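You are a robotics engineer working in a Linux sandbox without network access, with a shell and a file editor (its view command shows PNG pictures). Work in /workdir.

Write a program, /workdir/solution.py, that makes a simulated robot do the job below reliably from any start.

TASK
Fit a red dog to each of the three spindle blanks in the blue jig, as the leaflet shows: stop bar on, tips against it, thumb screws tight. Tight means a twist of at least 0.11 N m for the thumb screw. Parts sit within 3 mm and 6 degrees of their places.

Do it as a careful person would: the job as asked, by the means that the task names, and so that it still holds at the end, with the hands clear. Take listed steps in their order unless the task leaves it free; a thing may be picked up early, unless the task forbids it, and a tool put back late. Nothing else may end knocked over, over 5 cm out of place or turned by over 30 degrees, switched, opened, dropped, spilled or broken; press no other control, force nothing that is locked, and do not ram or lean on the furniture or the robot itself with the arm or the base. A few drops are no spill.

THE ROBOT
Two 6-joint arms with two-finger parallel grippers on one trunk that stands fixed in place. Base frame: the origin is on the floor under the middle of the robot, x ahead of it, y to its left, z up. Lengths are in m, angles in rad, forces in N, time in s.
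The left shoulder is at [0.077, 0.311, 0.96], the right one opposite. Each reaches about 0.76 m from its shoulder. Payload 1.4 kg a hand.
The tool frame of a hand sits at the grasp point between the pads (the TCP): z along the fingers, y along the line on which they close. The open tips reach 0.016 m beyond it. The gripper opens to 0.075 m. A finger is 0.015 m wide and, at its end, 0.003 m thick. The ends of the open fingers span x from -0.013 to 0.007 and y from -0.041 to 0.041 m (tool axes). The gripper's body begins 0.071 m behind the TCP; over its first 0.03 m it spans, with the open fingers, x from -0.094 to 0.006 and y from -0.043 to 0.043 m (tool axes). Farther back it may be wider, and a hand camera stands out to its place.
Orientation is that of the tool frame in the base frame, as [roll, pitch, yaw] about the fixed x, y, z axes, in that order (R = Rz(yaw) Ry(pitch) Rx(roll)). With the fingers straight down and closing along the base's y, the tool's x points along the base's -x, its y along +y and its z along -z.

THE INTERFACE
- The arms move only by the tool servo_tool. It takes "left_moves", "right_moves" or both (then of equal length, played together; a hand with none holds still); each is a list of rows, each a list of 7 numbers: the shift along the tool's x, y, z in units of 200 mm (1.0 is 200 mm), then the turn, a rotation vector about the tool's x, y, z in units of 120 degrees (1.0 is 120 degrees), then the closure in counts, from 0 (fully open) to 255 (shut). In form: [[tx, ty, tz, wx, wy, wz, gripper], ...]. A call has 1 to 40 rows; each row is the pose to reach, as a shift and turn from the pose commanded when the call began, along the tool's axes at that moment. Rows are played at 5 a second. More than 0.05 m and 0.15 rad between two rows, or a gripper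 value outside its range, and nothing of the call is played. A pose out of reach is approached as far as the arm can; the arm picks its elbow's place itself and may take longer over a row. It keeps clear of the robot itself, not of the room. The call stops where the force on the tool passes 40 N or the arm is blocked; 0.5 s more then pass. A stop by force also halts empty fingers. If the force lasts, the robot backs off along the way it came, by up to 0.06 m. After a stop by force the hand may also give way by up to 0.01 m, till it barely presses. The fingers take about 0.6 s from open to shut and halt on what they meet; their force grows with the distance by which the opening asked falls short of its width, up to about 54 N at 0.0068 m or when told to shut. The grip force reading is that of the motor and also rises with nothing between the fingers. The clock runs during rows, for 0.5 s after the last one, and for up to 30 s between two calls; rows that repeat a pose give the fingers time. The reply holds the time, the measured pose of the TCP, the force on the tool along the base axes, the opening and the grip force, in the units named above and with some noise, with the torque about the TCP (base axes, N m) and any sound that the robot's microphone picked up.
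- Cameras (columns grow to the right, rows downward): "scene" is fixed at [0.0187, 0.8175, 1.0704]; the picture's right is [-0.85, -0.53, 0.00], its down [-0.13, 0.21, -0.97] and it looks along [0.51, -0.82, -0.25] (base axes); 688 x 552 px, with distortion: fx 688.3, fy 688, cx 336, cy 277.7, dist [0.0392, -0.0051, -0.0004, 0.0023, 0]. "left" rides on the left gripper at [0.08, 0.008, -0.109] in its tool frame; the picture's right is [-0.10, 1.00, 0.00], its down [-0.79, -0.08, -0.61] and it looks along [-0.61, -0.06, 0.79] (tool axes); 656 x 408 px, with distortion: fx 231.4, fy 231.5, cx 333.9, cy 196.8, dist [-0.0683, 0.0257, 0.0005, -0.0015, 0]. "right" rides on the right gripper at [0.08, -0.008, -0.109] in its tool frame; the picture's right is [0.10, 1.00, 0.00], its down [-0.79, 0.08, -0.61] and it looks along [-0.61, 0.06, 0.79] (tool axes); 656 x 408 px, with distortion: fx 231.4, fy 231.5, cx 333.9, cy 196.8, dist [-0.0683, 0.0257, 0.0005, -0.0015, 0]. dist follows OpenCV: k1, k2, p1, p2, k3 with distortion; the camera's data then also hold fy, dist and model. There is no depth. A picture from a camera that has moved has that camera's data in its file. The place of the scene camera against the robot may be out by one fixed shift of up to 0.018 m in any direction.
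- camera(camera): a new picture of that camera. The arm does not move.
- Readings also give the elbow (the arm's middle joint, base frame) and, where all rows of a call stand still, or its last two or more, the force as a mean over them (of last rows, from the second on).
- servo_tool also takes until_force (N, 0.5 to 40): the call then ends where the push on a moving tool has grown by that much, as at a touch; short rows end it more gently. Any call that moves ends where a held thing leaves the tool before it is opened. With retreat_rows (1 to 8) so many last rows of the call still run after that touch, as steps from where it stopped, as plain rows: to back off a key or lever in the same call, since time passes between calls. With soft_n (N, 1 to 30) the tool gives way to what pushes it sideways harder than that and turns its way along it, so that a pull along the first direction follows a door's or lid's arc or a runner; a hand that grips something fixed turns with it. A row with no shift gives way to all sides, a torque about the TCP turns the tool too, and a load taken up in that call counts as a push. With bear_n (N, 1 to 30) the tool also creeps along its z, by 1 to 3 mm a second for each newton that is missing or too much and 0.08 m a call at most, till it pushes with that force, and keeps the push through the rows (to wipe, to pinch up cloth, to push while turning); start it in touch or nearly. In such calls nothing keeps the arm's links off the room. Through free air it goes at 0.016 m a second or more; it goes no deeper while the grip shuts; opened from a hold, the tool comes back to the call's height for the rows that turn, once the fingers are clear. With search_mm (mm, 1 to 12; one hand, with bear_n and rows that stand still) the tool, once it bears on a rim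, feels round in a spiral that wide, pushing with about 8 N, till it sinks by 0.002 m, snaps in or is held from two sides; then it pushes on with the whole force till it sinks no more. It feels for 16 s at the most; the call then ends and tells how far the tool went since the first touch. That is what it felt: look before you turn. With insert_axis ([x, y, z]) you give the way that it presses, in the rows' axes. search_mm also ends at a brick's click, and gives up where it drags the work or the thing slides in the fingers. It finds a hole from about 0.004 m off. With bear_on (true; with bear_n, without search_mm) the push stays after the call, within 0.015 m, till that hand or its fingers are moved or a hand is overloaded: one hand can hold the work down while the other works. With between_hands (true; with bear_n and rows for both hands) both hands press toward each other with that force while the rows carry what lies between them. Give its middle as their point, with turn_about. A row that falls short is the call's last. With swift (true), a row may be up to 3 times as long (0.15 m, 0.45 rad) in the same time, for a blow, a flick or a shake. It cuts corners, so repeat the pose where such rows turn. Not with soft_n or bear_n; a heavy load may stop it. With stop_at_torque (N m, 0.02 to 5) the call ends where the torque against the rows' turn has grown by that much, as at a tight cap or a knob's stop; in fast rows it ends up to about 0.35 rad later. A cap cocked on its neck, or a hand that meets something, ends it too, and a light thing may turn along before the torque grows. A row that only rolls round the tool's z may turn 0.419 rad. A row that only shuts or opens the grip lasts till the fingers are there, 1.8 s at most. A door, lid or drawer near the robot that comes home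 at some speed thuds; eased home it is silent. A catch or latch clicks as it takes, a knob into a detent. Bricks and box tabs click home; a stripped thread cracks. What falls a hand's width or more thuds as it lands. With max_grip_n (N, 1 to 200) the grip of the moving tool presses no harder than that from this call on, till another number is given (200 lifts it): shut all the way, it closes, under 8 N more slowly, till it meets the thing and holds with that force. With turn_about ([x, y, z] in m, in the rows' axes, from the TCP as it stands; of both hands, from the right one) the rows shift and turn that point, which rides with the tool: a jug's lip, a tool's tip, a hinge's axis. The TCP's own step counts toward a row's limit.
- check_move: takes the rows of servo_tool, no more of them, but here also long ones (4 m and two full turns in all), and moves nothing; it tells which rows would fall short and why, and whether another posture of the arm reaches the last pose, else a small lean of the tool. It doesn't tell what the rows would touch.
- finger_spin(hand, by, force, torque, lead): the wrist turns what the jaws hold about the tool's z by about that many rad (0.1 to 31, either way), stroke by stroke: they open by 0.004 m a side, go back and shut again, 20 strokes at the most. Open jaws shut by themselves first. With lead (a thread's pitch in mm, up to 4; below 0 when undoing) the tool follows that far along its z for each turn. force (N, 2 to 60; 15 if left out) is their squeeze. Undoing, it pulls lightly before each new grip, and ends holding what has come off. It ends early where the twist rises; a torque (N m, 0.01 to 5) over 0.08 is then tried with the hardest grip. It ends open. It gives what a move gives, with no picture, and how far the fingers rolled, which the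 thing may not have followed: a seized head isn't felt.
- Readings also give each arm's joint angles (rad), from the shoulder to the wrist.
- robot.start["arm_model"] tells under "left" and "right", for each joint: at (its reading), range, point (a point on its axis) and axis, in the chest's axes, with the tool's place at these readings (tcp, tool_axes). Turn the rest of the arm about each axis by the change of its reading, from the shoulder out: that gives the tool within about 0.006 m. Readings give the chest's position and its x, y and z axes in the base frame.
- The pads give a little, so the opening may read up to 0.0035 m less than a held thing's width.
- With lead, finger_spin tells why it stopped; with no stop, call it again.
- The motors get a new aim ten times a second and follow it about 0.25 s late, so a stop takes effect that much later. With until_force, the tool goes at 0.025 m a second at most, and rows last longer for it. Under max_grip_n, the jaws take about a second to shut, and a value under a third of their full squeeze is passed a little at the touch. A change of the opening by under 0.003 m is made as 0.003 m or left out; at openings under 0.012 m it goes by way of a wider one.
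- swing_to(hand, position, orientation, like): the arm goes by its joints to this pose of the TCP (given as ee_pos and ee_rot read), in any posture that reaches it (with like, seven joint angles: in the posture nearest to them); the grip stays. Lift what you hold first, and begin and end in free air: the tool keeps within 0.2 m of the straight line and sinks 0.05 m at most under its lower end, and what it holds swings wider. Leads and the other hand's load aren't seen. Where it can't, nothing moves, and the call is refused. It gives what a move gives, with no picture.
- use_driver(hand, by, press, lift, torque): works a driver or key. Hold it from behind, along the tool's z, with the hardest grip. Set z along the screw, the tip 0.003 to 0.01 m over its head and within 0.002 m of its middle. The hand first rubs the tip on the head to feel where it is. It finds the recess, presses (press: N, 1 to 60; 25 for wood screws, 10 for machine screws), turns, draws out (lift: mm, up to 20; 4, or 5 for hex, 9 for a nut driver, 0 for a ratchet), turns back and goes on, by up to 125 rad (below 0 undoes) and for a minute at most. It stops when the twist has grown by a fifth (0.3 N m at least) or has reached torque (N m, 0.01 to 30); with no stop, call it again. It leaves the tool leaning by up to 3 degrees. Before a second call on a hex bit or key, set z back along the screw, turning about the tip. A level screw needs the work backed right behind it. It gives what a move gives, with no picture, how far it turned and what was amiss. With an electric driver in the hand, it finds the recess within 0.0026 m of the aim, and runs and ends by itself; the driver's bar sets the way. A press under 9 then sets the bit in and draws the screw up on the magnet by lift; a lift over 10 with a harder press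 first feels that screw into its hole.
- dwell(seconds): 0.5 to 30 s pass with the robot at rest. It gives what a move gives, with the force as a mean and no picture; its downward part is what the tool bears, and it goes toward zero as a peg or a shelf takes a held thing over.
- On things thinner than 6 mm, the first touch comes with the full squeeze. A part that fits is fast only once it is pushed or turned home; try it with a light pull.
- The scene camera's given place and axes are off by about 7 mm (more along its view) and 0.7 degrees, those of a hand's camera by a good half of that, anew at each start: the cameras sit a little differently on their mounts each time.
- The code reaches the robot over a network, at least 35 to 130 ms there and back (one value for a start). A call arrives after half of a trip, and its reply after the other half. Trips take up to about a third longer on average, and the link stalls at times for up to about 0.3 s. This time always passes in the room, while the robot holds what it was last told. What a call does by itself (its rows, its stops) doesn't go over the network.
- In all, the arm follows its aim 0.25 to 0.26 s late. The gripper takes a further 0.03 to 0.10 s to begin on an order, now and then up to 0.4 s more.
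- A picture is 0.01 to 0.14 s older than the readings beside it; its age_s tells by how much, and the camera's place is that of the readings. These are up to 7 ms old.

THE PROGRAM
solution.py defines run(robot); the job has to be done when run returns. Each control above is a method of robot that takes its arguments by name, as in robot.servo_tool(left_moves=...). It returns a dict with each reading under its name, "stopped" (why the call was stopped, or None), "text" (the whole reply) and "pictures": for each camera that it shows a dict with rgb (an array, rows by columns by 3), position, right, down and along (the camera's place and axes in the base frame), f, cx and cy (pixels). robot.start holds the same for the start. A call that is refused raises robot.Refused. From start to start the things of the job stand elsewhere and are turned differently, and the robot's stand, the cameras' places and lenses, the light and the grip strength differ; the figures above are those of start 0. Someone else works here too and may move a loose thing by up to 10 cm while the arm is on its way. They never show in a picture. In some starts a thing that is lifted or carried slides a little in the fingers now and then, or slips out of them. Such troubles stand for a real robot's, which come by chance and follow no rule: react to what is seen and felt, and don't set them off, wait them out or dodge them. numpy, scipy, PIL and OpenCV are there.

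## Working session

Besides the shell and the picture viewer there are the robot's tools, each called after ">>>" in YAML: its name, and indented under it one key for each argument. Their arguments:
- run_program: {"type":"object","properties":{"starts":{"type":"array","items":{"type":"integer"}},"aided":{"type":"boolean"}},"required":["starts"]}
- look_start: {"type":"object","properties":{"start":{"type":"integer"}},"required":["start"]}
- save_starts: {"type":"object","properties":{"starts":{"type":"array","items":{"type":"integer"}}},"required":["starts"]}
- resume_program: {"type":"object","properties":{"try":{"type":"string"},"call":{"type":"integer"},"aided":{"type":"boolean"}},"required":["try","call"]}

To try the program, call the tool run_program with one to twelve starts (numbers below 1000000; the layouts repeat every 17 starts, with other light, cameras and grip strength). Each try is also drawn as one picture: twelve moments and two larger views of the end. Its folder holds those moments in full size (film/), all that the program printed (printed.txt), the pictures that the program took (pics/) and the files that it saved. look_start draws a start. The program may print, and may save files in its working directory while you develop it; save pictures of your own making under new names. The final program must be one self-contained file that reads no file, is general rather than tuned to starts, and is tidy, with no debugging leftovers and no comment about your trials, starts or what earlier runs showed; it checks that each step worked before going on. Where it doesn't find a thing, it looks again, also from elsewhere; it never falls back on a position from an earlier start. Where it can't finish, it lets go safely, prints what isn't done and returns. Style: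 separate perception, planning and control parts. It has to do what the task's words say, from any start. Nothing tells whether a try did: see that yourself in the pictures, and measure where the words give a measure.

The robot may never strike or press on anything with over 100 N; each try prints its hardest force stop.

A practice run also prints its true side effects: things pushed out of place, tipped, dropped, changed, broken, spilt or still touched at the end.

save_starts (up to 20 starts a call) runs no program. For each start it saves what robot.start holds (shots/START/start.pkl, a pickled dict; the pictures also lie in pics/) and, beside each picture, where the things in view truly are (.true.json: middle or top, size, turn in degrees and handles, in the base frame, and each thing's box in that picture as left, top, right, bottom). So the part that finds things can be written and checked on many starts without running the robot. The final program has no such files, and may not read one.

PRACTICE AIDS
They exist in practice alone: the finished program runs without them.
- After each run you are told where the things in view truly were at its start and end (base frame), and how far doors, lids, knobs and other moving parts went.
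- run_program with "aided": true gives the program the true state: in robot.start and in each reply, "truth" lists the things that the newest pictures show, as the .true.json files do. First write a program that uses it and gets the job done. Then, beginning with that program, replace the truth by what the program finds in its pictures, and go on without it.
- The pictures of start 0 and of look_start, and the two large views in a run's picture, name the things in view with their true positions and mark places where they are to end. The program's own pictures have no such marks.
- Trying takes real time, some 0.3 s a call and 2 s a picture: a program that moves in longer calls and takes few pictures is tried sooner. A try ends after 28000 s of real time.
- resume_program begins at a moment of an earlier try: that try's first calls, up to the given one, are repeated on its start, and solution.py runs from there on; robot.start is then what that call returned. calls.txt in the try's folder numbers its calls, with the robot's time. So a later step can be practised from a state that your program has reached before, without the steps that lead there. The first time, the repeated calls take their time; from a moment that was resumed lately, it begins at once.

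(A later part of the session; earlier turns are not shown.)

```bash
cd /workdir; cat src/50_paths.py; cat src/55_grips.py | head -150
```

```text
# ======================================================================================
# Planning: clearance, routes and viewpoints
# ======================================================================================

WIDE_OPEN = 0.075
JOINT_MARGIN = 0.1
ARMS_APART = 0.07


def resample(chain, waypoints, stride, swing):
    """Joint angles along waypoints, in even steps of at most a stride and a swing of the tool."""
    waypoints = np.array(waypoints)
    fine = np.concatenate([np.linspace(a, b, int(np.abs(b - a).max() / 0.1) + 1, endpoint=False)
                           for a, b in zip(waypoints, waypoints[1:])] + [waypoints[-1:]])
    poses = chain.tool(fine)
    twists = twist_between(poses[:-1], poses[1:])
    effort = np.r_[0, np.cumsum(np.maximum(norm(twists[:, 3:], axis=1) / stride,
                                           norm(twists[:, :3], axis=1) / swing) + 1e-9)]
    marks = np.linspace(0, effort[-1], int(np.ceil(effort[-1])) + 1)
    return np.array([np.interp(marks, effort, column) for column in fine.T]).T


def straight(start, end):
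    """Poses along a straight line from one pose to another."""
    twist = twist_between(start, end)
    count = int(max(norm(twist[3:]) / 0.004, norm(twist[:3]) / 0.04)) + 2
    return np.array([nudge(start, twist * share) for share in np.linspace(0, 1, count)])


def rest_joints(chain):
    return chain.joints(shift([0.26, 0.44 * chain.sign, 1.0]) @ FINGERS_DOWN)


class Mover:
    """An arm as the planner sees it: with its opening and its load, among obstacles."""

    def __init__(self, chain, gap, obstacles, other_arm, load=None):
        self.chain, self.obstacles, self.other_arm = chain, obstacles, other_arm
        self.things = hand_things(np.eye(4), gap) + ([load] if load else [])
        self.points = skin_of(self.things)

    def room(self, joints, limit):
        _, elbow, wrist, _, tool = self.chain.links(joints)
        links = skin_of([Thing('forearm', elbow), Thing('wrist', wrist)])
        points = np.r_[carry(tool, self.points), links]
        return min(distances(points, self.obstacles, limit).min(),
                   distances(points, self.other_arm, limit + ARMS_APART).min() - ARMS_APART)

    def rough_rooms(self, tools, limit):
        """An upper bound of the room at many tool poses, by a few points of the hand."""
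        few = self.points[ConvexHull(self.points).vertices[::4]]
        points = carry_all(tools, few).reshape(-1, 3)
        rooms = np.minimum(distances(points, self.obstacles, limit),
                           distances(points, self.other_arm, limit + ARMS_APART) - ARMS_APART)
        return rooms.reshape(len(tools), -1).min(1)

    def is_clear(self, waypoints, margin):
        """Whether a path keeps a margin, or else the room that its nearer end has."""
        path = resample(self.chain, waypoints, 0.012, 0.08)
        places = self.chain.tool(path)[:, :3, 3]
        ends = [(places[k], self.room(path[k], margin)) for k in (0, -1)]
        for joints, place in zip(path[1:-1], places[1:-1]):
            needed = min(room - MM + 0.3 * norm(place - end) for end, room in ends)
            if self.room(joints, margin) < min(needed, margin - MM):
                return False
        return True

    def exits(self, joints):
        """Postures by which to leave a posture or come to it: ever higher ones, then roomy ones."""
        lifts = np.clip(joints + np.outer((0, 0.06, 0.12, 0.2, 0.3, 0.45), (0, -1, 0, 1, 0, 0)),
                        JOINT_LOW + JOINT_MARGIN, JOINT_HIGH - JOINT_MARGIN)
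        steps = self.chain.joints(shift(0.05 * grid((-1, 0, 1), (-1, 0, 1), [1])) @ self.chain.tool(joints))
        steps = sorted(steps[self.chain.room(steps) > 0], key=lambda step: -self.room(step, 0.06))
        return [*lifts, *steps[:2]]

    def route(self, start, end):
        """Joint waypoints of a clear path, raised or drawn in as far as it takes."""
        pairs = sorted(itertools.product(enumerate(self.exits(start)), enumerate(self.exits(end))),
                       key=lambda pair: pair[0][0] + pair[1][0])
        first, last = (np.r_[joints[0], rest_joints(self.chain)[1:]] for joints in (start, end))
        options = [[start, out, back, end] for (_, out), (_, back) in pairs]
        options += [[start, out, *middle, back, end] for (j, out), (k, back) in pairs if j == k
                    for middle in ([first], [last], [first, last])]
        for margin in (0.022, 0.012):
            for waypoints in options:
                if self.is_clear(waypoints, margin):
                    return waypoints
        raise Setback('no clear path')


def viewpoints(mover, mount, here, probes, reach, eyes=(), margin=0.03):
    """Joint angles, best first, from which a hand camera sees some points well.

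    reach is the range of distances. The view is to differ from those of some other eyes;
    for a long thing, only the angle around it counts.
    """
    random, count = np.random.default_rng(len(eyes)), 40000
    target = probes.mean(0)
    tilt, bearing = random.uniform(0, 65 * DEG, count), random.uniform(-np.pi, np.pi, count)
    tools = (turn(Z, bearing) @ turn(Y, tilt) @ turn(Z, random.uniform(-np.pi, np.pi, count))
             @ FINGERS_DOWN)
    aside, above = random.uniform(-0.7, 0.7, count), random.uniform(0.05, 0.6, count)
    sight = np.einsum('nij,nj->ni', (tools @ mount)[:, :3, :3],
                      unit(np.c_[aside, -above, np.ones(count)]))
    distance = random.uniform(*reach, count)
    tools[:, :3, 3] = target - sight * distance[:, None] - (tools @ mount)[:, :3, 3]
    cameras, joints = tools @ mount, mover.chain.joints(tools)
    cost = 12 * distance + 0.3 * np.abs(joints - here).max(1) + 0.3 * tilt
    cost += np.abs(aside) * 0.7 + np.abs(above - 0.4) + 0.7 * sight[:, 2]
    _, extents, axes = np.linalg.svd(probes - target)
    telling = axes[1:] if extents[0] > 3 * extents[1] else axes
    for eye in eyes:
        cost += 3 * np.exp(-(angle_between(-sight @ telling.T, telling @ (eye - target)) / (45 * DEG)) ** 2)
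    usable = np.nonzero((mover.chain.room(joints) > JOINT_MARGIN) & (sight[:, 2] < -0.35)
                        & (tools[:, 2, 3] > TABLE_TOP + margin + 0.02))[0]
    usable, rated = usable[mover.rough_rooms(tools[usable], margin) >= margin], []
    for k in usable[np.argsort(cost[usable])][:1000]:
        tool, eye = tools[k], cameras[k, :3, 3]
        if mover.room(joints[k], margin) >= margin:
            own = [thing.at(tool @ thing.pose) for thing in mover.things if thing.kind != 'camera']
            local = carry(inv(cameras[k]), probes)
            seen = (np.abs(local[:, :2]) < local[:, 2:] * [1.25, 0.78]).all(1)
            seen &= unhidden(eye, probes, own + mover.obstacles + mover.other_arm)
            rated.append((cost[k] + 5 * (1 - seen.mean()), k))
            if len(rated) == 200 or (len(rated) > 5 and min(rated)[0] < cost[k]):
                break
    return [joints[k] for _, k in sorted(rated)[:6]]
# ======================================================================================
# Planning: grips and places
# ======================================================================================

@dataclass
class Grips:
    """Ways to hold a part: tool poses in the part's frame, widths, costs and the points held."""
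    poses: np.ndarray
    widths: np.ndarray
    costs: np.ndarray
    points: np.ndarray = None


def grips_around(*spots, is_round=False):
    """Grips from all sides at (point, closing axis, width, depths, cost) spots, given in mm.

    A depth tells how far beyond the TCP the point lies; the deeper in the jaws, the better.
    On a round part, grips that differ only by a roll about its z are left out.
    """
    rows = []
    for point, axis, width, depths, cost in spots:
        point = np.array(point) * MM
        frame = shift(point) @ turn(np.cross(Y, axis), 90 * DEG)
        flips = [0] if is_round and not axis[2] else [0, np.pi]
        angles = [0] if is_round and axis[2] else np.arange(0, 360, 6) * DEG
        for depth, flip, angle in itertools.product(depths, flips, angles):
            pad = np.array([min(0.35 * depth - 2, 2), 0, depth]) * MM
            rows.append((frame @ turn(Y, angle) @ turn(Z, flip) @ shift(-pad), width * MM,
                         cost + 0.008 * (depth ** 2 - min(depths) ** 2), point))
    return Grips(*map(np.array, zip(*rows)))


SCREW_TIP = HEAD_HEIGHT / 2 - SCREW_LENGTH
GRIPS = {
    'bar': grips_around(*[((0, y, 0), axis, width, (6, 10, 15), abs(y) / 30)
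                          for y in (0, 15, -15, 35, -35) for axis, width in ((X, 16), (Z, 22))]),
    'dog': grips_around(((0, 0, 2), X, 11.8, (3, 5, 7, 10, 13), 0),
                        ((0, 0, 0), Y, 24.2, (6, 9, 12), 2), ((0, 0, 13), Y, 14.1, (9, 12), 1.5)),
    'blank': grips_around(*[((0, 0, z), Y, 8, (5, 8, 11, 13), abs(z) / 50)
                            for z in (-40, -25, -13, -10, -7, -4, -1, 15, 32)],
                          ((0, 0, 59), Y, 11.6, (7, 11), 1.5), is_round=True),
    'screw': grips_around(((0, 0, 0), Y, 2 * HEAD_RADIUS, (5, 7, 9, 11, 13), 0),
                          *[((0, 0, z), Y, 5, (10, 13), 2) for z in (-17, -23)],
                          ((0, 0, -12), Y, 10.4, (8, 11, 13), 2),
                          ((0, 0, -11.8), Z, SCREW_LENGTH, (9, 12), 3),
                          ((0, 0, -2.2), Z, COLLAR_END, [20.5], 4), is_round=True)}
ROLLS = turn(Z, np.arange(0, 360, 6) * DEG)
SYMMETRIES = {'bar': turn(np.array([0 * X, X, Y, Z]), np.pi), 'dog': ROLLS[::30],
              'blank': ROLLS, 'screw': ROLLS}

# A part that the jaws meet askew comes square with them as they shut: turns that it may take.
SKEWS = {'bar': grid([0], (-25, -17, -9, 0, 9, 17, 25), (-48, -36, -24, -12, 0, 12, 24, 36, 48)) * DEG,
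         'dog': grid([0], [-12, 0, 12], [-20, -10, 0, 10, 20]) * DEG,
         'blank': np.zeros((1, 3)), 'screw': np.zeros((1, 3))}


def hand_samples():
    """Points on the shut hand, sparser away from the tips, and their travel per metre of opening."""
    points = skin_of(hand_things(np.eye(4), 0))
    spread = skin_of(hand_things(np.eye(4), 1)) - points
    spacing = np.select([points[:, 2] > -0.012, points[:, 2] > -0.04], [0.003, 0.007], 0.014)
    cells = np.c_[(points / spacing[:, None]).round(), spread[:, 1], spacing]
    corners = ConvexHull(points + 0.02 * spread).vertices
    kept = np.union1d(np.unique(cells, axis=0, return_index=True)[1], corners)
    return points[kept], spread[kept]


HAND_POINTS, HAND_SPREAD = hand_samples()
HAND_ALLOWANCE = 0.04 * np.maximum(norm(HAND_POINTS, axis=1) - 0.02, 0)
HAND_CORNERS = ConvexHull(HAND_POINTS + 0.02 * HAND_SPREAD).vertices
GRAZING, LEAST_ROOM, AMPLE_ROOM = -1.5 * MM, 1.0 * MM, 4 * MM
SIDE_ROOM = 4.5 * MM
TOUCH = 0.6 * MM
HOVER = 0.03


def hand_rooms(tools, gaps, obstacles):
    """The clearance of a hand at each of some tool poses, with an opening for each."""
    local = HAND_POINTS + gaps[:, None, None] * HAND_SPREAD
    points = carry_all(tools, local) + TOUCH * Z
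    rooms = distances(points.reshape(-1, 3), obstacles, 0.015).reshape(len(tools), -1)
    return (rooms - HAND_ALLOWANCE).min(1)


def way_out(tools):
    """The direction nearest to straight up in which open jaws can leave a part."""
    closing = tools[..., :3, 1]
    return unit(Z - closing * closing[..., 2:])


def posture_costs(chain, tools):
    """What speaks against tool poses: infinite where the arm cannot take them over the table."""
    if len(tools) > 200:
        return np.concatenate([posture_costs(chain, half) for half in np.array_split(tools, 2)])
    lowest = (tools[..., 2, :3] @ (HAND_POINTS + 0.02 * HAND_SPREAD)[HAND_CORNERS].T).min(-1)
    usable = (tools[..., 2, 2] < -0.35) & (lowest + tools[..., 2, 3] > TABLE_TOP)
    room = np.full(usable.shape, -1.0)
    room[usable] = chain.room(chain.joints(tools[usable]))
    flatness = 1 + tools[..., 2, 2]
    costs = 4 * np.maximum(0.35 - room, 0) + 0.6 * flatness + 8 * np.maximum(flatness - 0.47, 0)
    return np.where(room > JOINT_MARGIN / 2, costs, np.inf)


def roomiest(paths, gaps, costs, obstacles, needed=LEAST_ROOM):
    """Of some paths of an open hand, with their costs, the best one and its cost with clearance."""
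    best, least = None, np.inf
    order = np.argsort(costs)[:min(np.isfinite(costs).sum(), 24)]
    for batch in np.array_split(order, [2, 8]):
        batch = batch[costs[batch] < least]
        rooms = np.full(len(batch), AMPLE_ROOM)
        for stage in range(paths.shape[1]):
            fit = rooms > needed
            if fit.any():
                rooms[fit] = np.minimum(rooms[fit], hand_rooms(
                    paths[batch[fit], stage], gaps[batch[fit]], obstacles))
        for k, room in zip(batch, rooms):
            total = costs[k] + 2 * ((AMPLE_ROOM - room) / (3 * MM)) ** 2 + 6 * (room < LEAST_ROOM)
            if room > needed and total < least:
                best, least = k, total
    return best, least


def with_ways_out(tools):
    """Each tool pose, and poses on the way out from it."""
    steps = np.array([0, 0.3, 0.6, 1])[:, None] * HOVER * way_out(tools)[:, None]
    return shift(steps) @ tools[:, None]


class Options:
    """For each grip a lower bound of its cost, which becomes exact when its best way is sought."""

    def __init__(self, costs):
        self.costs, self.bounds, self.ways = costs, costs.min(1), {}

    def best(self, number):
        if number not in self.ways:
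            self.ways[number], self.bounds[number] = self.find_best(number)
        return self.ways[number]


class Pickups(Options):
    """The ways in which an arm can take up a part, unlike some that were tried in vain."""

    def __init__(self, chain, part, obstacles, tried=()):
        self.chain, self.part, self.obstacles = chain, part, obstacles
        self.grips, skews = GRIPS[part.kind], SKEWS[part.kind]
        pivots = shift(self.grips.points)[:, None]
        turns = ROLLS if part.kind in ROUND else turn(skews)
        self.tools = part.pose @ pivots @ turns @ (inv(pivots) @ self.grips.poses[:, None])
        slope = np.abs(self.tools[..., 2, 1])
```

```bash
cd /workdir; sed -n 151,430p src/55_grips.py
```

```text
        self.askew = (np.where(slope < 0.72, 1.5 * slope ** 2, np.inf)
                      + 6 * np.sum(skews ** 2, axis=1) + 2 * norm(skews, axis=1))
        for tool in tried:
            unlike = norm((self.tools[..., :3, 1:] - tool[:3, 1:]) * [1.2, 1.2, 30], axis=(-2, -1))
            self.askew += 1.5 * np.exp(-(unlike / 0.7) ** 2)
        super().__init__(posture_costs(chain, self.tools) + self.askew)

    def find_best(self, number):
        """Tool pose and opening of the best way to take a grip, and the cost."""
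        usable = np.isfinite(self.costs[number])
        tools = self.tools[number, usable]
        local = carry(self.part.pose, SKINS[self.part.kind][0]) - tools[:, None, :3, 3]
        x, y, z = np.moveaxis(local @ tools[:, :3, :3], -1, 0)
        between = (z < 0.017) & (x < 0.008) & (x > 0.9 * z - 0.021)
        low, high = np.where(between, y, 1).min(1), np.where(between, y, -1).max(1)
        tools, widths = tools @ shift((low + high)[:, None] / 2 * Y), high - low
        fouled = np.any((z < -0.055) & (x < 0.015), axis=1) | (widths < 0)
        if len(SKEWS[self.part.kind]) == 1:
            fouled |= np.abs(widths - self.grips.widths[number]) > MM
        costs = posture_costs(self.chain, np.array([tools, shift(0.05 * Z) @ tools])).max(0)
        costs = np.where(fouled, np.inf, costs + self.askew[number, usable])
        tools, gaps = np.r_[tools, tools], np.r_[widths + 2 * SIDE_ROOM, widths + SIDE_ROOM]
        costs = np.where(gaps < WIDE_OPEN, np.r_[costs, costs + 1], np.inf)
        k, cost = roomiest(with_ways_out(tools), gaps, costs, self.obstacles, GRAZING)
        return None if k is None else (tools[k], gaps[k]), cost


@dataclass
class Place:
    """Where a part is to go: its poses on the way in, from hovering to home.

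    The part may be let go as much as drop above its home. It counts as being there within
    the leeway: an angle, a distance across its own z and one along it.
    """
    kind: str
    way: np.ndarray
    grip_costs: object = None
    drop: float = 0.0
    leeway: tuple = (4 * DEG, 1.8 * MM, 1.8 * MM)

    @property
    def pose(self):
        return self.way[-1]

    def home(self, pose):
        """Of the home poses that the part's symmetry makes alike, the one nearest to a pose."""
        if self.kind in ROUND:
            local = inv(self.pose) @ pose
            return self.pose @ turn(Z, np.arctan2(local[1, 0] - local[0, 1], local[0, 0] + local[1, 1]))
        homes = self.pose @ SYMMETRIES[self.kind]
        return homes[np.argmin(norm(twist_between(homes, pose)[:, :3], axis=1))]

    def holds(self, part):
        error = twist_between(np.eye(4), inv(self.home(part.pose)) @ part.pose)
        return all(norm(piece) < most for piece, most in zip(np.split(error, [3, 5]), self.leeway))


class Deliveries(Options):
    """The ways in which an arm can bring a part to a place, for each of some grips."""

    def __init__(self, chain, place, grips, obstacles, may_drop=False):
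        self.place, self.grips, self.obstacles = place, grips, obstacles
        self.drop = place.drop if may_drop else 0.0
        self.alike = place.way @ SYMMETRIES[place.kind][:, None]
        tools = shift([0 * Z, self.drop * Z]) @ self.alike[:, [0, -1]] @ grips.poses[:, None, None]
        holding = place.grip_costs(grips) if place.grip_costs else 0
        super().__init__(posture_costs(chain, tools).max(-1) + np.reshape(holding, (-1, 1)))

    def find_best(self, number):
        """The part's poses on the best way in with a grip, and the cost."""
        tools = self.alike @ self.grips.poses[number]
        paths = np.concatenate([with_ways_out(shift(self.drop * Z) @ tools[:, -1]), tools[:, :-1]], 1)
        gaps = np.full(len(tools), self.grips.widths[number] + SIDE_ROOM)
        k, cost = roomiest(paths, gaps, self.costs[number], self.obstacles)
        return None if k is None else self.alike[k], cost


@dataclass
class Transfer:
    """How to take a part: tool pose, opening, the expected hold, and where it is to go."""
    tool: np.ndarray
    opening: float
    grip: np.ndarray
    width: float
    place: Place
    cost: float


def best_transfer(pickups, deliveries, limit=np.inf):
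    """The best grip that both takes a part up and brings it to a place, if there is one."""
    grips, best = pickups.grips, None

    def cost(number=slice(None)):
        return grips.costs[number] + pickups.bounds[number] + deliveries.bounds[number]

    for number in np.argsort(cost())[:300]:
        if cost(number) >= limit:
            break
        deliveries.best(number)
        if cost(number) < limit and pickups.best(number) and cost(number) < limit:
            best = Transfer(*pickups.best(number), grips.poses[number], grips.widths[number],
                            deliveries.place, cost(number))
            limit = best.cost - 0.1
    return best


# How a part may be set down to be taken anew: as it is let go, as it comes to rest, and the cost.
RESTS = {'bar': [(0 * X, 0 * X, 0), (90 * DEG * X, 90 * DEG * X, 4)],
         'dog': [(90 * DEG * Y, 90 * DEG * Y, 0), (DOG_ON_EDGE * X, DOG_ON_EDGE * X, 0.5)],
         'blank': [(89 * DEG * Y, 89 * DEG * Y, 0)],
         'screw': [(70 * DEG * Y, 70 * DEG * Y, 0), (90 * DEG * Y, 90 * DEG * Y, 1),
                   (112 * DEG * Y, 90 * DEG * Y, 3)]}
REGRIP_COST = 3.0


def free_spots(chain, part, obstacles):
    """Two spots on the table, within easy reach, with room for a part and a hand."""
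    spots = grid(np.arange(0.34, 0.6, 0.02), np.arange(-0.54, 0.55, 0.02), [TABLE_TOP + 0.008])
    room = distances(spots, [thing for thing in obstacles if thing is not FURNITURE], 0.15)
    costs = (20 * np.abs(norm((spots - chain.base[:3, 3])[:, :2], axis=1) - 0.36)
             + 40 * np.maximum(part.shape.size + 0.06 - room, 0) + 2 * norm(spots - part.middle, axis=1))
    costs[room < part.shape.size + 0.015] = np.inf
    first = spots[costs.argmin()]
    costs[norm(spots - first, axis=1) < 0.1] = np.inf
    return first, spots[costs.argmin()]


def on_table(kind, spot, attitude):
    lowest = carry(attitude, SKINS[kind][0])[:, 2].min()
    return shift([*spot[:2], TABLE_TOP - lowest]) @ attitude


def rests(chain, part, obstacles):
    """Poses in which a part may be let go, the poses in which it then lies, and the costs."""
    for notch in free_notches(obstacles) if part.kind == 'blank' else ():
        yield notch, notch, -1
    for spot, yaw, (*attitudes, cost) in itertools.product(
            free_spots(chain, part, obstacles), np.arange(0, 360, 45) * DEG, RESTS[part.kind]):
        yield *(on_table(part.kind, spot, turn(Z, yaw) @ turn(spin)) for spin in attitudes), cost


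def staging_places(chains, part, deliveries, obstacles, limit=np.inf):
    """Places from which a part can be taken anew, with their costs, the best first."""
    places = []
    for chain, onward in zip(chains, deliveries):
        if np.isfinite(onward.bounds.min()):
            for let_go, at_rest, cost in rests(chain, part, obstacles):
                second = best_transfer(Pickups(chain, part.at(at_rest), obstacles), onward, limit - cost)
                places.append((cost + REGRIP_COST + (second.cost if second else 3 * REGRIP_COST),
                               Place(part.kind, lowering(let_go, 30), drop=6 * MM)))
    return sorted(places, key=lambda entry: entry[0])


def upright_releases(chain, load, obstacles):
    """Places at which an upright hand can let its load go just above the table, however it lies."""
    reach = skin_of([load] + hand_things(np.eye(4), 0))[:, 2].max() + 3 * MM
    for spot, yaw in itertools.product(free_spots(chain, load, obstacles), np.arange(0, 360, 60) * DEG):
        tool = shift([*spot[:2], TABLE_TOP + reach]) @ turn(Z, yaw) @ FINGERS_DOWN
        yield Place(load.kind, lowering(tool @ load.pose, 30))


def plan_transfer(chains, part, place, obstacles, tried):
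    """The arm and the transfer that bring a part to a place, or to a spot where it can be taken anew."""
    grips, best, limit = GRIPS[part.kind], None, np.inf
    pickups = [Pickups(chain, part, obstacles, tried) for chain in chains]
    deliveries = [Deliveries(chain, place, grips, obstacles) for chain in chains]
    for k in range(len(chains)):
        transfer = best_transfer(pickups[k], deliveries[k], limit)
        if transfer:
            best, limit = (k, transfer), transfer.cost
    if limit < REGRIP_COST + 3:
        return best
    for cost, aside in staging_places(chains, part, deliveries, obstacles, limit):
        for k, chain in enumerate(chains):
            if cost + 1 < limit and np.isfinite(pickups[k].bounds.min()):
                first = best_transfer(pickups[k], Deliveries(chain, aside, grips, obstacles), limit - cost)
                if first:
                    best, limit = (k, first), first.cost + cost - 0.3
    if best is None:
        raise Setback('there is no way to grip the %s' % part.kind)
    return best


def lowering(pose, *heights):
    return shift(np.array(heights + (0,))[:, None] * MM * Z) @ pose


def bar_place(jig):
    home = jig.pose @ shift(np.array([0, PIN_Y, PIN_BLOCK_TOP + 11]) * MM) @ turn(Z, 90 * DEG)
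    return Place('bar', lowering(home, 48, 35), drop=8 * MM)


def dog_place(jig, slot):
    home = jig.pose @ shift(np.array([slot, 0, BORE_HEIGHT]) * MM) @ turn(Z, 90 * DEG)
    return Place('dog', lowering(home, 54, 41), drop=12 * MM)


def blank_pose(jig, slot, short):
    """The pose of a blank whose tip is some mm short of the bar."""
    middle = np.array([slot, PIN_Y - 8 - BLANK_LENGTH / 2 - short, BLANK_HEIGHT]) * MM
    return jig.pose @ shift(middle) @ turn(X, 90 * DEG)


def blank_place(jig, slot):
    """In the notches and through the dog; the last of the way is left to a push."""

    def between_plates(grips):
        return np.where(np.abs(grips.poses[:, 2, 3] - 0.01) < 0.03, 0, 2)

    way = np.r_[lowering(blank_pose(jig, slot, 31), 25), [blank_pose(jig, slot, 7)]]
    return Place('blank', way, between_plates, leeway=(3 * DEG, 2.5 * MM, 11 * MM))


def plan_push(chain, home, obstacles):
    """Tool poses that bring shut fingertips from behind to the collar of a blank, and the cost."""
    ahead = -home[:3, 2]
    sideways, forward, face, twist = grid(np.arange(-45, 46, 15), (-12, 0, 12), (-90, 0, 90), (-15, 0, 15)).T
    upright = turn(Z, heading(ahead)) @ turn(X, sideways * DEG) @ turn(Y, forward * DEG) @ turn(X, np.pi)
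    contact = np.where(face[:, None] == 0, (7, 0, 7), np.outer(-face / 90, 5 * Y) + (-2, 0, 7)) * MM
    tools = (shift(carry(home, BLANK_LENGTH / 2 * MM * Z)) @ upright @ turn(Z, (face + twist) * DEG)
             @ shift(-contact))
    paths = shift([HOVER * Z - 0.026 * ahead, -0.026 * ahead, -0.006 * ahead]) @ tools[:, None]
    costs = posture_costs(chain, paths).max(1) + (np.abs(forward) + np.abs(twist)) / 50
    k, cost = roomiest(paths, np.zeros(len(paths)), costs, obstacles + [Thing('blank', home)])
    return None if k is None else [*paths[k, :2], tools[k]], cost


SCREW_START, SCREW_END = 7.0, 13.1


def screw_pose(dog, depth):
    """The pose of a screw whose tip is some mm below the top of a dog."""
    return dog.pose @ shift((DOG_TOP - SCREW_TIP - depth) * MM * Z)


def screw_depth(dog, pose):
    return DOG_TOP - carry(inv(dog.pose) @ pose, SCREW_TIP * MM * Z)[2] / MM


def screw_place(dog):
    def on_head(grips):
        """A grip on the head, and if possible one in which the head does not hide the shank."""
        hidden = angle_between(carry_all(grips.poses, CAMERA_SEAT[None] * MM)[:, 0], Z) < 24 * DEG
        return np.where(np.abs(grips.widths - 2 * HEAD_RADIUS * MM) < 3.5 * MM, 1.5 * hidden, np.inf)

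    return Place('screw', lowering(screw_pose(dog, SCREW_START), 28, 8), on_head,
                 leeway=(9 * DEG, 3.5 * MM, 8 * MM))


TURNING_GAP = 2 * (HEAD_RADIUS * MM + SIDE_ROOM)
LONGEST_STROKE = 24


def plan_strokes(chain, dog, obstacles):
    """Tool poses, in the screw's frame, of the best clockwise stroke on its head, and their merit."""
    best, most = None, 0.0
    ends = np.array([screw_pose(dog, depth) for depth in (SCREW_START - 15, SCREW_END + 2)])
    for tilt in np.arange(-48, 49, 8) * DEG:
        grips = ROLLS[::-1] @ turn(Y, np.pi + tilt) @ shift(np.array([0, 0, -8]) * MM)
        tools = ends[:, None] @ grips
        costs = posture_costs(chain, tools).max(0)
        free = costs < 1.0
        if free.any():
            free[free] = hand_rooms(tools[1, free], np.full(free.sum(), TURNING_GAP), obstacles) > AMPLE_ROOM
        for first in np.nonzero(free)[0]:
            run = (first + np.arange(LONGEST_STROKE + 1)) % len(grips)
            run = run[np.cumprod(free[run]) > 0]
            merit = (len(run) - 1) * (1 - 0.5 * costs[run].mean()) * (1 - 0.3 * abs(tilt))
            if merit > most:
                best, most = grips[run], merit
    return best, most
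```

```bash
cd /workdir; ls runs/035_start11 | grep -v -E '^(tr_|ck_|recog)'; ls -la runs/035_start11/film.png; tail -c 2500 runs/035_start25/printed.txt; grep -n "stroke [2-9][0-9]" -A1 runs/035_start25/notes.txt | head -60
```

```text
calls.txt
film.png
moves.txt
notes.txt
printed.txt
solution.py
-rw-r--r-- 1 agent agent 1362244 Jan  1  1970 runs/035_start11/film.png
survey@64 . stop_bar@106 aside . fdog@181 . mdog@216 . ndog@261 !!far blank: no clear path@303
 s-1.0 fblank@328 s0.5 mblank@383 s-1.5 nblank@438 s-0.5 ftip@445 aside . T27:0.22/0.19 T36:0.25/0.2 T45:0.2/0.2 T54:0.22/0.31 fscrew@714 s-0.8 mtip@721 . T27:0.05/0.06 T27:0.06/0.03 T27:0.15/0.19 T36:0.16/0.18 T45:0.22/0.28 mscrew@903 s-1.0 ntip@910 . T27:0.22/0.18 T36:0.21/0.2 nscrew@1068 end@1069 
SUMMARY all done clock 2117.0 cpu 292 MB 321
158:#682 stroke 27 16 0.0206 (0.22 0.19) [-0.6 -2.7  2.2]
159-#686 depth 13.35
160:#691 stroke 36 16 0.0206 (0.25 0.2) [-1.4 -1.5  1.3]
161-#695 depth 13.35
162:#700 stroke 45 16 0.0206 (0.2 0.2) [-0.4 -1.4  0. ]
163-#704 depth 13.27
164:#709 stroke 54 16 0.0206 (0.22 0.31) [-1.2 -3.3  1. ]
165-#713 depth 13.25
--
195:#825 stroke 27 22 0.0206 (0.05 0.06) [-0.4 -1.8  1. ]
196-#829 depth 10.58
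--
209:#871 stroke 27 22 0.021 (0.06 0.03) [-0.9 -2.2  0.7]
210-#875 depth 13.14
211:#881 stroke 27 22 0.0206 (0.15 0.19) [-0.3 -1.9  1.3]
212-#885 depth 13.35
213:#891 stroke 36 22 0.0206 (0.16 0.18) [ 0.5 -0.6  1.9]
214-#895 depth 13.31
215:#898 stroke 45 10 0.0206 (0.22 0.28) [ 2.2 -0.6  0.8]
216-#902 depth 13.31
--
260:#1055 stroke 27 25 0.0206 (0.22 0.18) [-0.9 -1.4  2.2]
261-#1059 depth 13.23
262:#1063 stroke 36 13 0.0206 (0.21 0.2) [1.7 1.4 1.6]
263-#1067 depth 13.26
```

View /workdir/runs/035_start25/film.png

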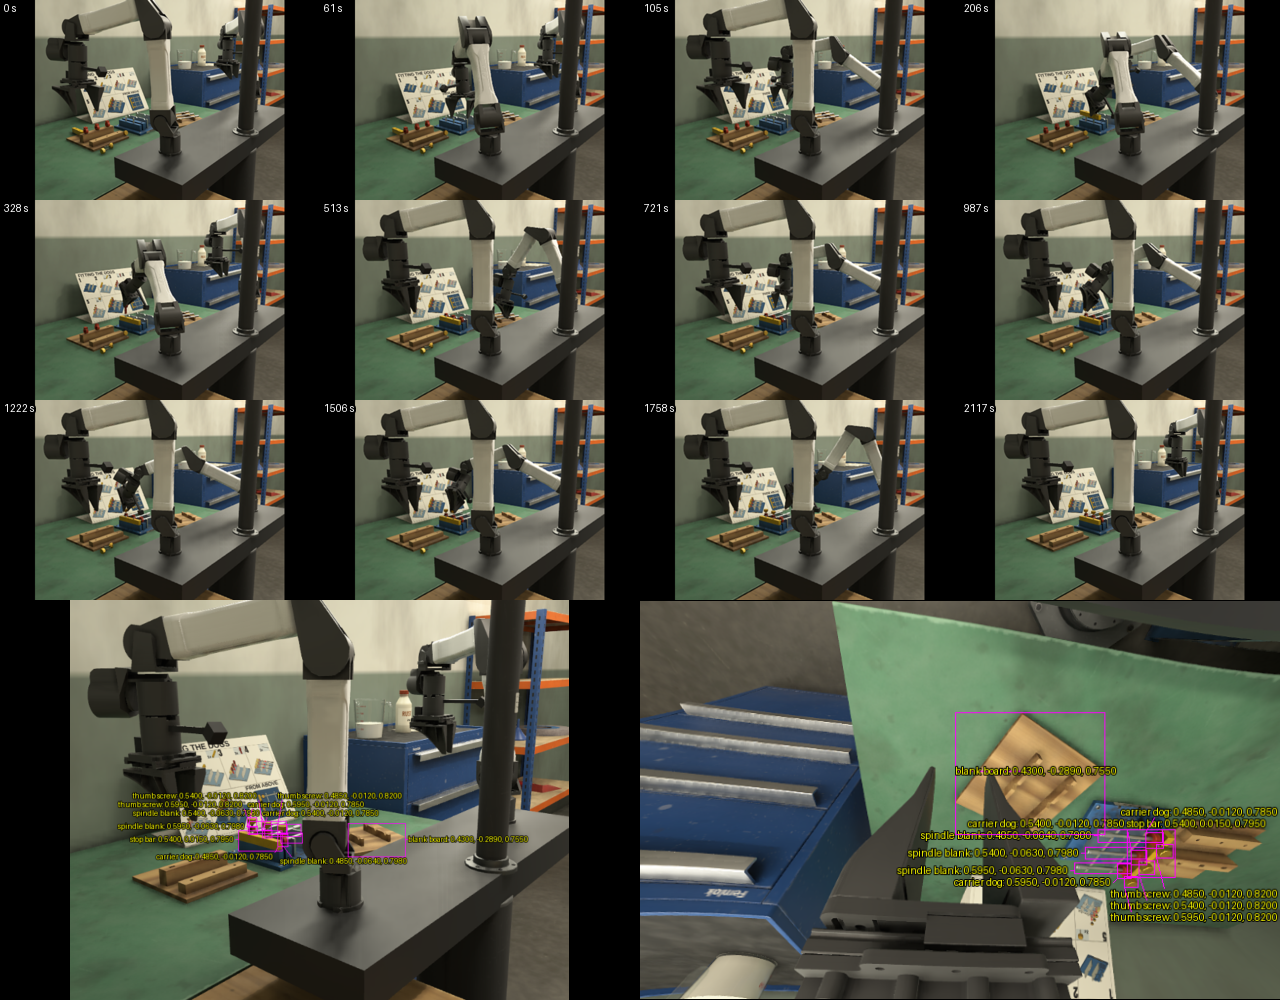

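```bash
cd /workdir; ls runs/035_start25 | grep -v -E '^(tr_|ck_|recog)'; ls runs/035_start25/pics runs/035_start25/film 2>&1 | head; cat runs/035_start25/printed.txt | head -30; for s in 11 13 19 24 25 27 29 31 32 33; do echo "== $s"; grep -E "stroke [2-9][0-9]" -A1 runs/035_start$s/notes.txt | grep -v '^--' | paste - - | awk '{print}' | cut -c1-110; done
```

```text
calls.txt
film.png
moves.txt
notes.txt
printed.txt
solution.py
ls: cannot access 'runs/035_start25/pics': No such file or directory
ls: cannot access 'runs/035_start25/film': No such file or directory
survey@64 . stop_bar@106 aside . fdog@181 . mdog@216 . ndog@261 !!far blank: no clear path@303
 s-1.0 fblank@328 s0.5 mblank@383 s-1.5 nblank@438 s-0.5 ftip@445 aside . T27:0.22/0.19 T36:0.25/0.2 T45:0.2/0.2 T54:0.22/0.31 fscrew@714 s-0.8 mtip@721 . T27:0.05/0.06 T27:0.06/0.03 T27:0.15/0.19 T36:0.16/0.18 T45:0.22/0.28 mscrew@903 s-1.0 ntip@910 . T27:0.22/0.18 T36:0.21/0.2 nscrew@1068 end@1069 
SUMMARY all done clock 2117.0 cpu 292 MB 321
== 11
#592 stroke 27 11 0.021 (0.2 0.25) [ 2.4 -1.4 -0.2]	#596 depth 13.31
#796 stroke 27 25 0.021 (0.14 0.18) [-0.9  0.4  1.3]	#800 depth 13.38
#803 stroke 36 9 0.0208 (0.24 0.2) [ 3.8 -1.2  1.1]	#807 depth 13.4
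#997 stroke 27 25 0.021 (0.06 0.02) [ 1.7 -2.   1.8]	#1001 depth 11.94
#1008 stroke 27 25 0.0208 (0.04 0.04) [ 0.7 -0.8  1.1]	#1012 depth 12.22
#1019 stroke 27 25 0.021 (0.02 0) [ 0.7 -1.5  1.2]	#1023 depth 12.51
#1030 stroke 27 25 0.021 (-0.01 0) [ 2.4 -1.8  0.1]	#1034 depth 12.85
#1041 stroke 27 25 0.021 (0.03 0.05) [-2.4  0.4  0. ]	#1045 depth 13.05
#1052 stroke 27 25 0.021 (0.16 0.16) [ 1.6 -1.   0.3]	#1056 depth 13.15
#1063 stroke 36 25 0.0208 (0.23 0.25) [ 2.3 -1.7  1. ]	#1067 depth 13.25
== 13
#651 stroke 27 17 0.0209 (0.21 0.24) [-2.1 -0.6  1.2]	#655 depth 13.03
#660 stroke 36 17 0.0209 (0.27 0.25) [-2.  -1.3  0.7]	#664 depth 13.04
#809 stroke 27 21 0.0209 (0.03 0.01) [-2.3 -0.5  1.6]	#813 depth 9.159
#885 stroke 27 21 0.0209 (0.12 0.15) [-3.1  1.   0.4]	#889 depth 12.33
#895 stroke 36 21 0.0209 (0.21 0.15) [-3.  -0.1  0.3]	#899 depth 12.38
#902 stroke 45 9 0.0205 (0.31 0.29) [ 2.7 -2.6  0.7]	#906 depth 12.42
#1094 stroke 27 25 0.0209 (0.15 0.14) [-1.5  0.2  0.8]	#1098 depth 13.43
#1101 stroke 36 9 0.0209 (0.29 0.27) [ 0.3 -0.5  1. ]	#1105 depth 13.43
== 19
#749 stroke 27 19 0.021 (0.15 0.13) [-1.  -2.5  2.1]	#753 depth 13.37
#758 stroke 36 19 0.0208 (0.2 0.2) [-2.1 -2.1 -0.1]	#762 depth 13.1
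#765 stroke 45 11 0.0205 (0.39 0.23) [-0.1 -1.1  2. ]	#769 depth 13.28
#1013 stroke 27 24 0.0208 (0.02 -0.01) [-1.4 -2.4  0.9]	#1017 depth 10.61
#1060 stroke 27 24 0.021 (0.15 0.18) [-1.6 -3.3  2.1]	#1064 depth 12.91
#1067 stroke 36 9 0.0208 (0.22 0.22) [2.  0.8 2.1]	#1071 depth 12.82
#1270 stroke 27 9 0.021 (0.2 0.24) [1.3 1.2 2.4]	#1274 depth 13.2
== 24
#651 stroke 27 10 0.0209 (0.31 0.35) [-1.2 -0.5  1.8]	#655 depth 12.93
#814 stroke 27 23 0.0209 (0.04 0.06) [1.3 0.8 3.4]	#818 depth 7.696
#824 stroke 27 23 0.0209 (0.01 0.03) [-2.5  1.   1.2]	#828 depth 8.185
#876 stroke 27 23 0.0209 (0.05 0.05) [-1.7 -0.7  0.5]	#880 depth 10.67
#886 stroke 27 23 0.0209 (-0.01 0.02) [-1.3 -0.1  0.4]	#890 depth 11.13
#917 stroke 27 11 0.0209 (0.29 0.27) [ 2.4 -1.7  2.5]	#921 depth 12.71
#1095 stroke 27 17 0.0209 (0.25 0.28) [-2.4  0.3  0.1]	#1099 depth 13.75
== 25
#682 stroke 27 16 0.0206 (0.22 0.19) [-0.6 -2.7  2.2]	#686 depth 13.35
#691 stroke 36 16 0.0206 (0.25 0.2) [-1.4 -1.5  1.3]	#695 depth 13.35
#700 stroke 45 16 0.0206 (0.2 0.2) [-0.4 -1.4  0. ]	#704 depth 13.27
#709 stroke 54 16 0.0206 (0.22 0.31) [-1.2 -3.3  1. ]	#713 depth 13.25
#825 stroke 27 22 0.0206 (0.05 0.06) [-0.4 -1.8  1. ]	#829 depth 10.58
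#871 stroke 27 22 0.021 (0.06 0.03) [-0.9 -2.2  0.7]	#875 depth 13.14
#881 stroke 27 22 0.0206 (0.15 0.19) [-0.3 -1.9  1.3]	#885 depth 13.35
#891 stroke 36 22 0.0206 (0.16 0.18) [ 0.5 -0.6  1.9]	#895 depth 13.31
#898 stroke 45 10 0.0206 (0.22 0.28) [ 2.2 -0.6  0.8]	#902 depth 13.31
#1055 stroke 27 25 0.0206 (0.22 0.18) [-0.9 -1.4  2.2]	#1059 depth 13.23
#1063 stroke 36 13 0.0206 (0.21 0.2) [1.7 1.4 1.6]	#1067 depth 13.26
== 27
#657 stroke 27 10 0.0207 (0.25 0.24) [ 1.4 -1.4  1.3]	#661 depth 13.05
#840 stroke 27 11 0.0207 (0.24 0.24) [ 1.  -1.1  0.3]	#844 depth 12.74
#1037 stroke 27 25 0.0207 (0.1 0.14) [-1.2  1.4  0.5]	#1041 depth 13.51
#1048 stroke 27 25 0.0207 (0.07 0.07) [-1.3  0.4  0.1]	#1052 depth 13.5
#1059 stroke 27 25 0.0207 (0.11 0.11) [-1.3  0.1  0.5]	#1063 depth 13.5
#1070 stroke 36 25 0.0207 (0.15 0.12) [-1.7  0.4  0.3]	#1074 depth 13.51
#1077 stroke 45 9 0.0207 (0.26 0.3) [ 2.3 -1.7  3.3]	#1081 depth 13.48
== 29
#722 stroke 27 17 0.0209 (0.17 0.2) [-1.6 -1.2  0.7]	#726 depth 13.1
#730 stroke 36 13 0.0209 (0.21 0.23) [-2.7 -1.9  1.5]	#734 depth 13.07
#943 stroke 27 9 0.0211 (0.2 0.22) [1.5 0.3 1.6]	#947 depth 12.94
#1219 stroke 27 13 0.0209 (0.2 0.21) [1.3 0.5 1.3]	#1223 depth 13.2
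== 31
#629 stroke 27 9 0.021 (0.21 0.21) [0.2 0.1 1.1]	#633 depth 13.02
#783 stroke 27 21 0.021 (0.04 0.02) [-0.5 -1.4  1.7]	#787 depth 10.32
#844 stroke 27 9 0.0207 (0.29 0.29) [ 0.8 -0.1  2.1]	#848 depth 12.86
#1020 stroke 27 9 0.021 (0.24 0.22) [2.4 1.3 0.4]	#1024 depth 13.22
== 32
#650 stroke 27 16 0.0209 (0.24 0.24) [ 0.  -1.9  1.8]	#654 depth 14.26
#850 stroke 27 21 0.0209 (0.12 0.16) [ 0.7 -1.3  0.3]	#854 depth 12.69
#860 stroke 36 21 0.0209 (0.19 0.17) [-1.4 -2.   0.9]	#864 depth 12.74
#867 stroke 45 9 0.0205 (0.3 0.33) [3.  0.2 1.3]	#871 depth 12.77
#1026 stroke 27 25 0.0209 (0.02 0.02) [-0.3 -1.1  1.7]	#1030 depth 12.35
#1037 stroke 27 25 0.0209 (0.04 0.03) [-0.4 -1.1  0.2]	#1041 depth 12.68
#1048 stroke 27 25 0.0209 (0.03 0.03) [-1.3 -1.2  0.5]	#1052 depth 13.1
#1059 stroke 27 25 0.0209 (0.14 0.15) [-2.  -1.2  1.1]	#1063 depth 13.25
#1066 stroke 36 9 0.0209 (0.25 0.21) [1.5 0.8 2.1]	#1070 depth 13.28
== 33
#656 stroke 27 13 0.0209 (0.25 0.24) [ 1.3 -0.6  0. ]	#660 depth 13.06
#819 stroke 27 11 0.0209 (0.28 0.2) [ 3.3 -1.2  0.1]	#823 depth 12.79
#993 stroke 27 13 0.0207 (0.25 0.22) [ 1.6 -1.9  1.1]	#997 depth 13.45
```

```bash
cd /workdir; for s in 32 25; do echo "=== $s"; grep -B8 -A8 "no clear path" runs/035_start$s/notes.txt | cut -c1-200; done; echo === 33; grep -B14 -A12 "not where it was" runs/035_start33/notes.txt | cut -c1-220; echo === 19;  grep -B8 -A14 "does not get to" runs/035_start19/notes.txt | cut -c1-220
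```

```text
=== 32
#257 adopt blank 0.7458 421 [ 523.3 -299.   770.1] rpy [ -15.8   90.  -126.6]
#257 plan right 0.4413 True [ 4.7  0.  -8.2] rpy [180. -72. 180.] (-0 0.91 1.35 0.78 1.28 -1.19)
#274 approach rot [-0.04  0.25 -0.08] mm [-1.06 -1.27 -1.47]
#275 gap 0.0068 0.008 rot [-0.09  0.15 -0.11] mm [-0.38 -1.58 -1.48]
#277 hold ((0.92 133) (0.76 131) (0.71 131) (0.64 140)) rot [0.08 0.04 0.24] mm [ 1.49  0.   -0.19]
#286 slid rot [0.68 0.12 0.38] mm [-1.39  4.05  2.61] [-0.8 -1.5  1.8]
#291 confirm blank True rot [-0.03  0.   -0.09] mm [ 0.17  3.12 -0.14]
#291 push right 0.08038
far blank: no clear path
checkpoint 291 setback clock 510.1 cpu 138
#303 adopt blank 0.7834 366 [593.  -75.6 798.3] rpy [-90.2 -72.1 179.5]
#303 push right 0.08038
#308 pushed rot [-1.    0.52 -0.53] mm [-1.4   2.38 -0.09] [-2.  -1.7  1.4]
#316 short -0.0015
checkpoint 316 far_blank clock 577.3 cpu 152
#323 adopt blank 0.7554 417 [ 569.6 -317.5  770.3] rpy [  -2.6   89.8 -113.4]
#323 plan right 0.3279 True [ 4.7  0.  -8.2] rpy [180. -72. 180.] (-0.02 1.01 1.17 0.77 1.31 -1.22)
=== 25
#269 adopt blank 0.8404 408 [ 380.7 -277.   770.1] rpy [-168.3   90.    76.2]
#269 plan right 0.4806 True [ 4.7  0.  -8.2] rpy [180. -72. 180.] (0.07 0.46 2.17 0.38 1.3 -1.03)
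#286 approach rot [ 0.13  0.2  -0.01] mm [-0.75 -1.41 -1.39]
#287 gap 0.007 0.008 rot [ 0.07  0.11 -0.04] mm [-0.46 -1.42 -1.3 ]
#289 hold ((0.73 139) (0.85 139) (0.57 127) (0.79 141)) rot [0.03 0.24 0.1 ] mm [ 1.95 -0.02 -0.27]
#298 slid rot [ 0.51 -0.06  0.64] mm [-1.2   4.96  0.18] [-0.4 -0.8  1. ]
#303 confirm blank True rot [-0.16  0.   -0.07] mm [ 0.22  3.22 -0.09]
#303 push right 0.08038
far blank: no clear path
checkpoint 303 setback clock 557.3 cpu 149
#315 adopt blank 0.7263 387 [597.4 -81.5 798.4] rpy [171.2  89.8  79.6]
#315 push right 0.08038
#320 pushed rot [-0.95  0.29 -0.52] mm [0.02 1.84 0.08] [-2.4 -1.8  1.5]
#328 short -0.001
checkpoint 328 far_blank clock 626.4 cpu 165
#335 adopt blank 0.7969 448 [ 425.2 -298.2  770.3] rpy [  -1.    89.9 -116.4]
#335 plan right 0.313 True [ 4.7  0.  -8.2] rpy [180. -72. 180.] (0 0.58 1.95 0.49 1.29 -1.1)
=== 33
#78 approach rot [ 0.11 -0.35 -0.04] mm [ 1.12 -0.37 -0.21]
#79 gap 0.0216 0.022 rot [ 0.11 -0.35 -0.04] mm [ 1.02 -0.47 -0.21]
#81 hold ((1 126) (1 130) (0.99 129) (0.95 127)) rot [-0.57 11.41 -0.49] mm [-0.24  0.16 -0.58]
#81 aside
#93 adopt bar 0.9035 449 [454.6 516.2 810.4] rpy [90.  -0.  44.1]
#93 plan left 1.865 True [ -0.    9.8 -11.5] rpy [  0. -48.  90.] (-0.85 0.92 1.47 0.84 0.85 1.46)
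#110 approach rot [ 0.05 -0.01  0.09] mm [-1.4   1.11 -1.71]
#111 gap 0.0154 0.016 rot [ 0.05 -0.01  0.14] mm [-1.3   0.92 -1.61]
#113 hold ((0.95 102) (0.84 109) (0.95 102) (0.5 48)) rot [ 0.   -0.11 -0.17] mm [-1.26 -0.08 -0.88]
#124 bar miss [-0.15  0.21 -6.12]
#130 confirm bar True rot [-0.01 -0.14 -0.08] mm [-0.57  0.16  0.33]
checkpoint 130 stop_bar clock 277.7 cpu 103
#138 adopt dog 0.7852 419 [408.5 213.2 800.5] rpy [  0.6   6.6 121.1]
#138 plan left 1.334 True [-0.   4.3  7.5] rpy [-180.   42.   90.] (0.4 0.28 2.41 -0.08 2.07 0.84)
far dog: the dog is not where it was
checkpoint 143 setback clock 307.6 cpu 116
#154 adopt dog 0.7885 364 [408.  215.2 799.5] rpy [  0.3   0.3 121.1]
#154 plan left 2.413 True [-0.   4.3  7.5] rpy [-180.   42.   90.] (0.43 0.32 2.33 0.03 2.14 0.83)
#165 approach rot [-0.15 -0.12 -0.25] mm [-0.27 -0.93  0.68]
#166 gap 0.0117 0.0118 rot [-0.15 -0.12 -0.25] mm [-0.26 -0.83  0.68]
#168 hold ((1 152) (0.94 148) (0.95 146) (0.98 155)) rot [ 0.75 -3.4   0.98] mm [-0.32 -0.06  0.94]
#179 tip miss [ 0.04  0.08 -2.18] [-0.7   0.72  0.  ] (0.52 0.92 1.23 0.32 1.86 0.45)
#180 dog down rot [ 0.15 -0.31 -0.3 ] mm [-0.08 -0.45 13.73] [-2.6  1.1  6.2]
#185 confirm dog True rot [ 0.7   0.46 -0.32] mm [-0.25 -0.03 -0.07]
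checkpoint 185 far_dog clock 375.8 cpu 132
#193 adopt dog 0.7913 412 [438.8 163.4 799.3] rpy [ -0.    0.2 120.8]
#193 plan left 0.4963 True [-0.   3.1  8.3] rpy [180.  30.  90.] (0.44 0.52 1.94 0.39 1.99 0.92)
=== 19
#471 pushed rot [-0.78  0.59 -0.32] mm [-0.91  2.29  0.32] [-2.2 -1.8  0.9]
#479 short 0.0005
checkpoint 479 near_blank clock 892.9 cpu 195
#486 short 0.00025
checkpoint 486 far_tip clock 909.5 cpu 199
#494 adopt screw 0.7406 374 [534.6  80.7 762.8] rpy [ -0.3  68.2 -89.7]
#494 plan left 4.329 False [ 13.1   0.  -16.3] rpy [180. -78. 180.] (0.26 1.08 1.1 0.92 1.4 1.85)
#511 approach rot [-1.05 -0.04 -0.04] mm [ 1.37 -1.24 12.24]
far thumb screw: the hand does not get to the screw
checkpoint 511 setback clock 968.2 cpu 218
#522 adopt screw 0.6934 358 [536.1  80.1 762.6] rpy [  3.2  68.1 -90.2]
#522 plan left 4.32 False [ 2.  20.5 -2.2] rpy [-90.   0. 180.] (0.3 0.93 1.37 0.42 1.3 0.37)
#539 approach rot [0.13 0.01 0.42] mm [1.19 2.54 0.64]
#540 gap 0.015 0.0154 rot [-0.24 -0.4   0.3 ] mm [2.54 1.54 1.99]
#542 hold ((0.5 169) (0.65 146) (0.66 146) (0.7 145)) rot [-0.25  0.    0.39] mm [-5.54  0.39  2.93]
#542 aside
   [#543 servo_tool: stopped in row 10 (left hand): the held thing left the tool; the commanded pose is now the measured one]
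far thumb screw: the left arm was stopped
checkpoint 544 setback clock 1032.7 cpu 237
#548 search screw [0.35 0.09]
#555 adopt screw 0.7162 258 [352.3 101.1 754.1] rpy [   3.8   69.8 -134.9]
#562 adopt screw 0.7176 347 [352.3 100.8 753.3] rpy [   3.4   72.6 -133.2]
#562 adopt screw 0.7252 259 [421.8 156.1 752.1] rpy [-18.5  88.4 -75.2]
```

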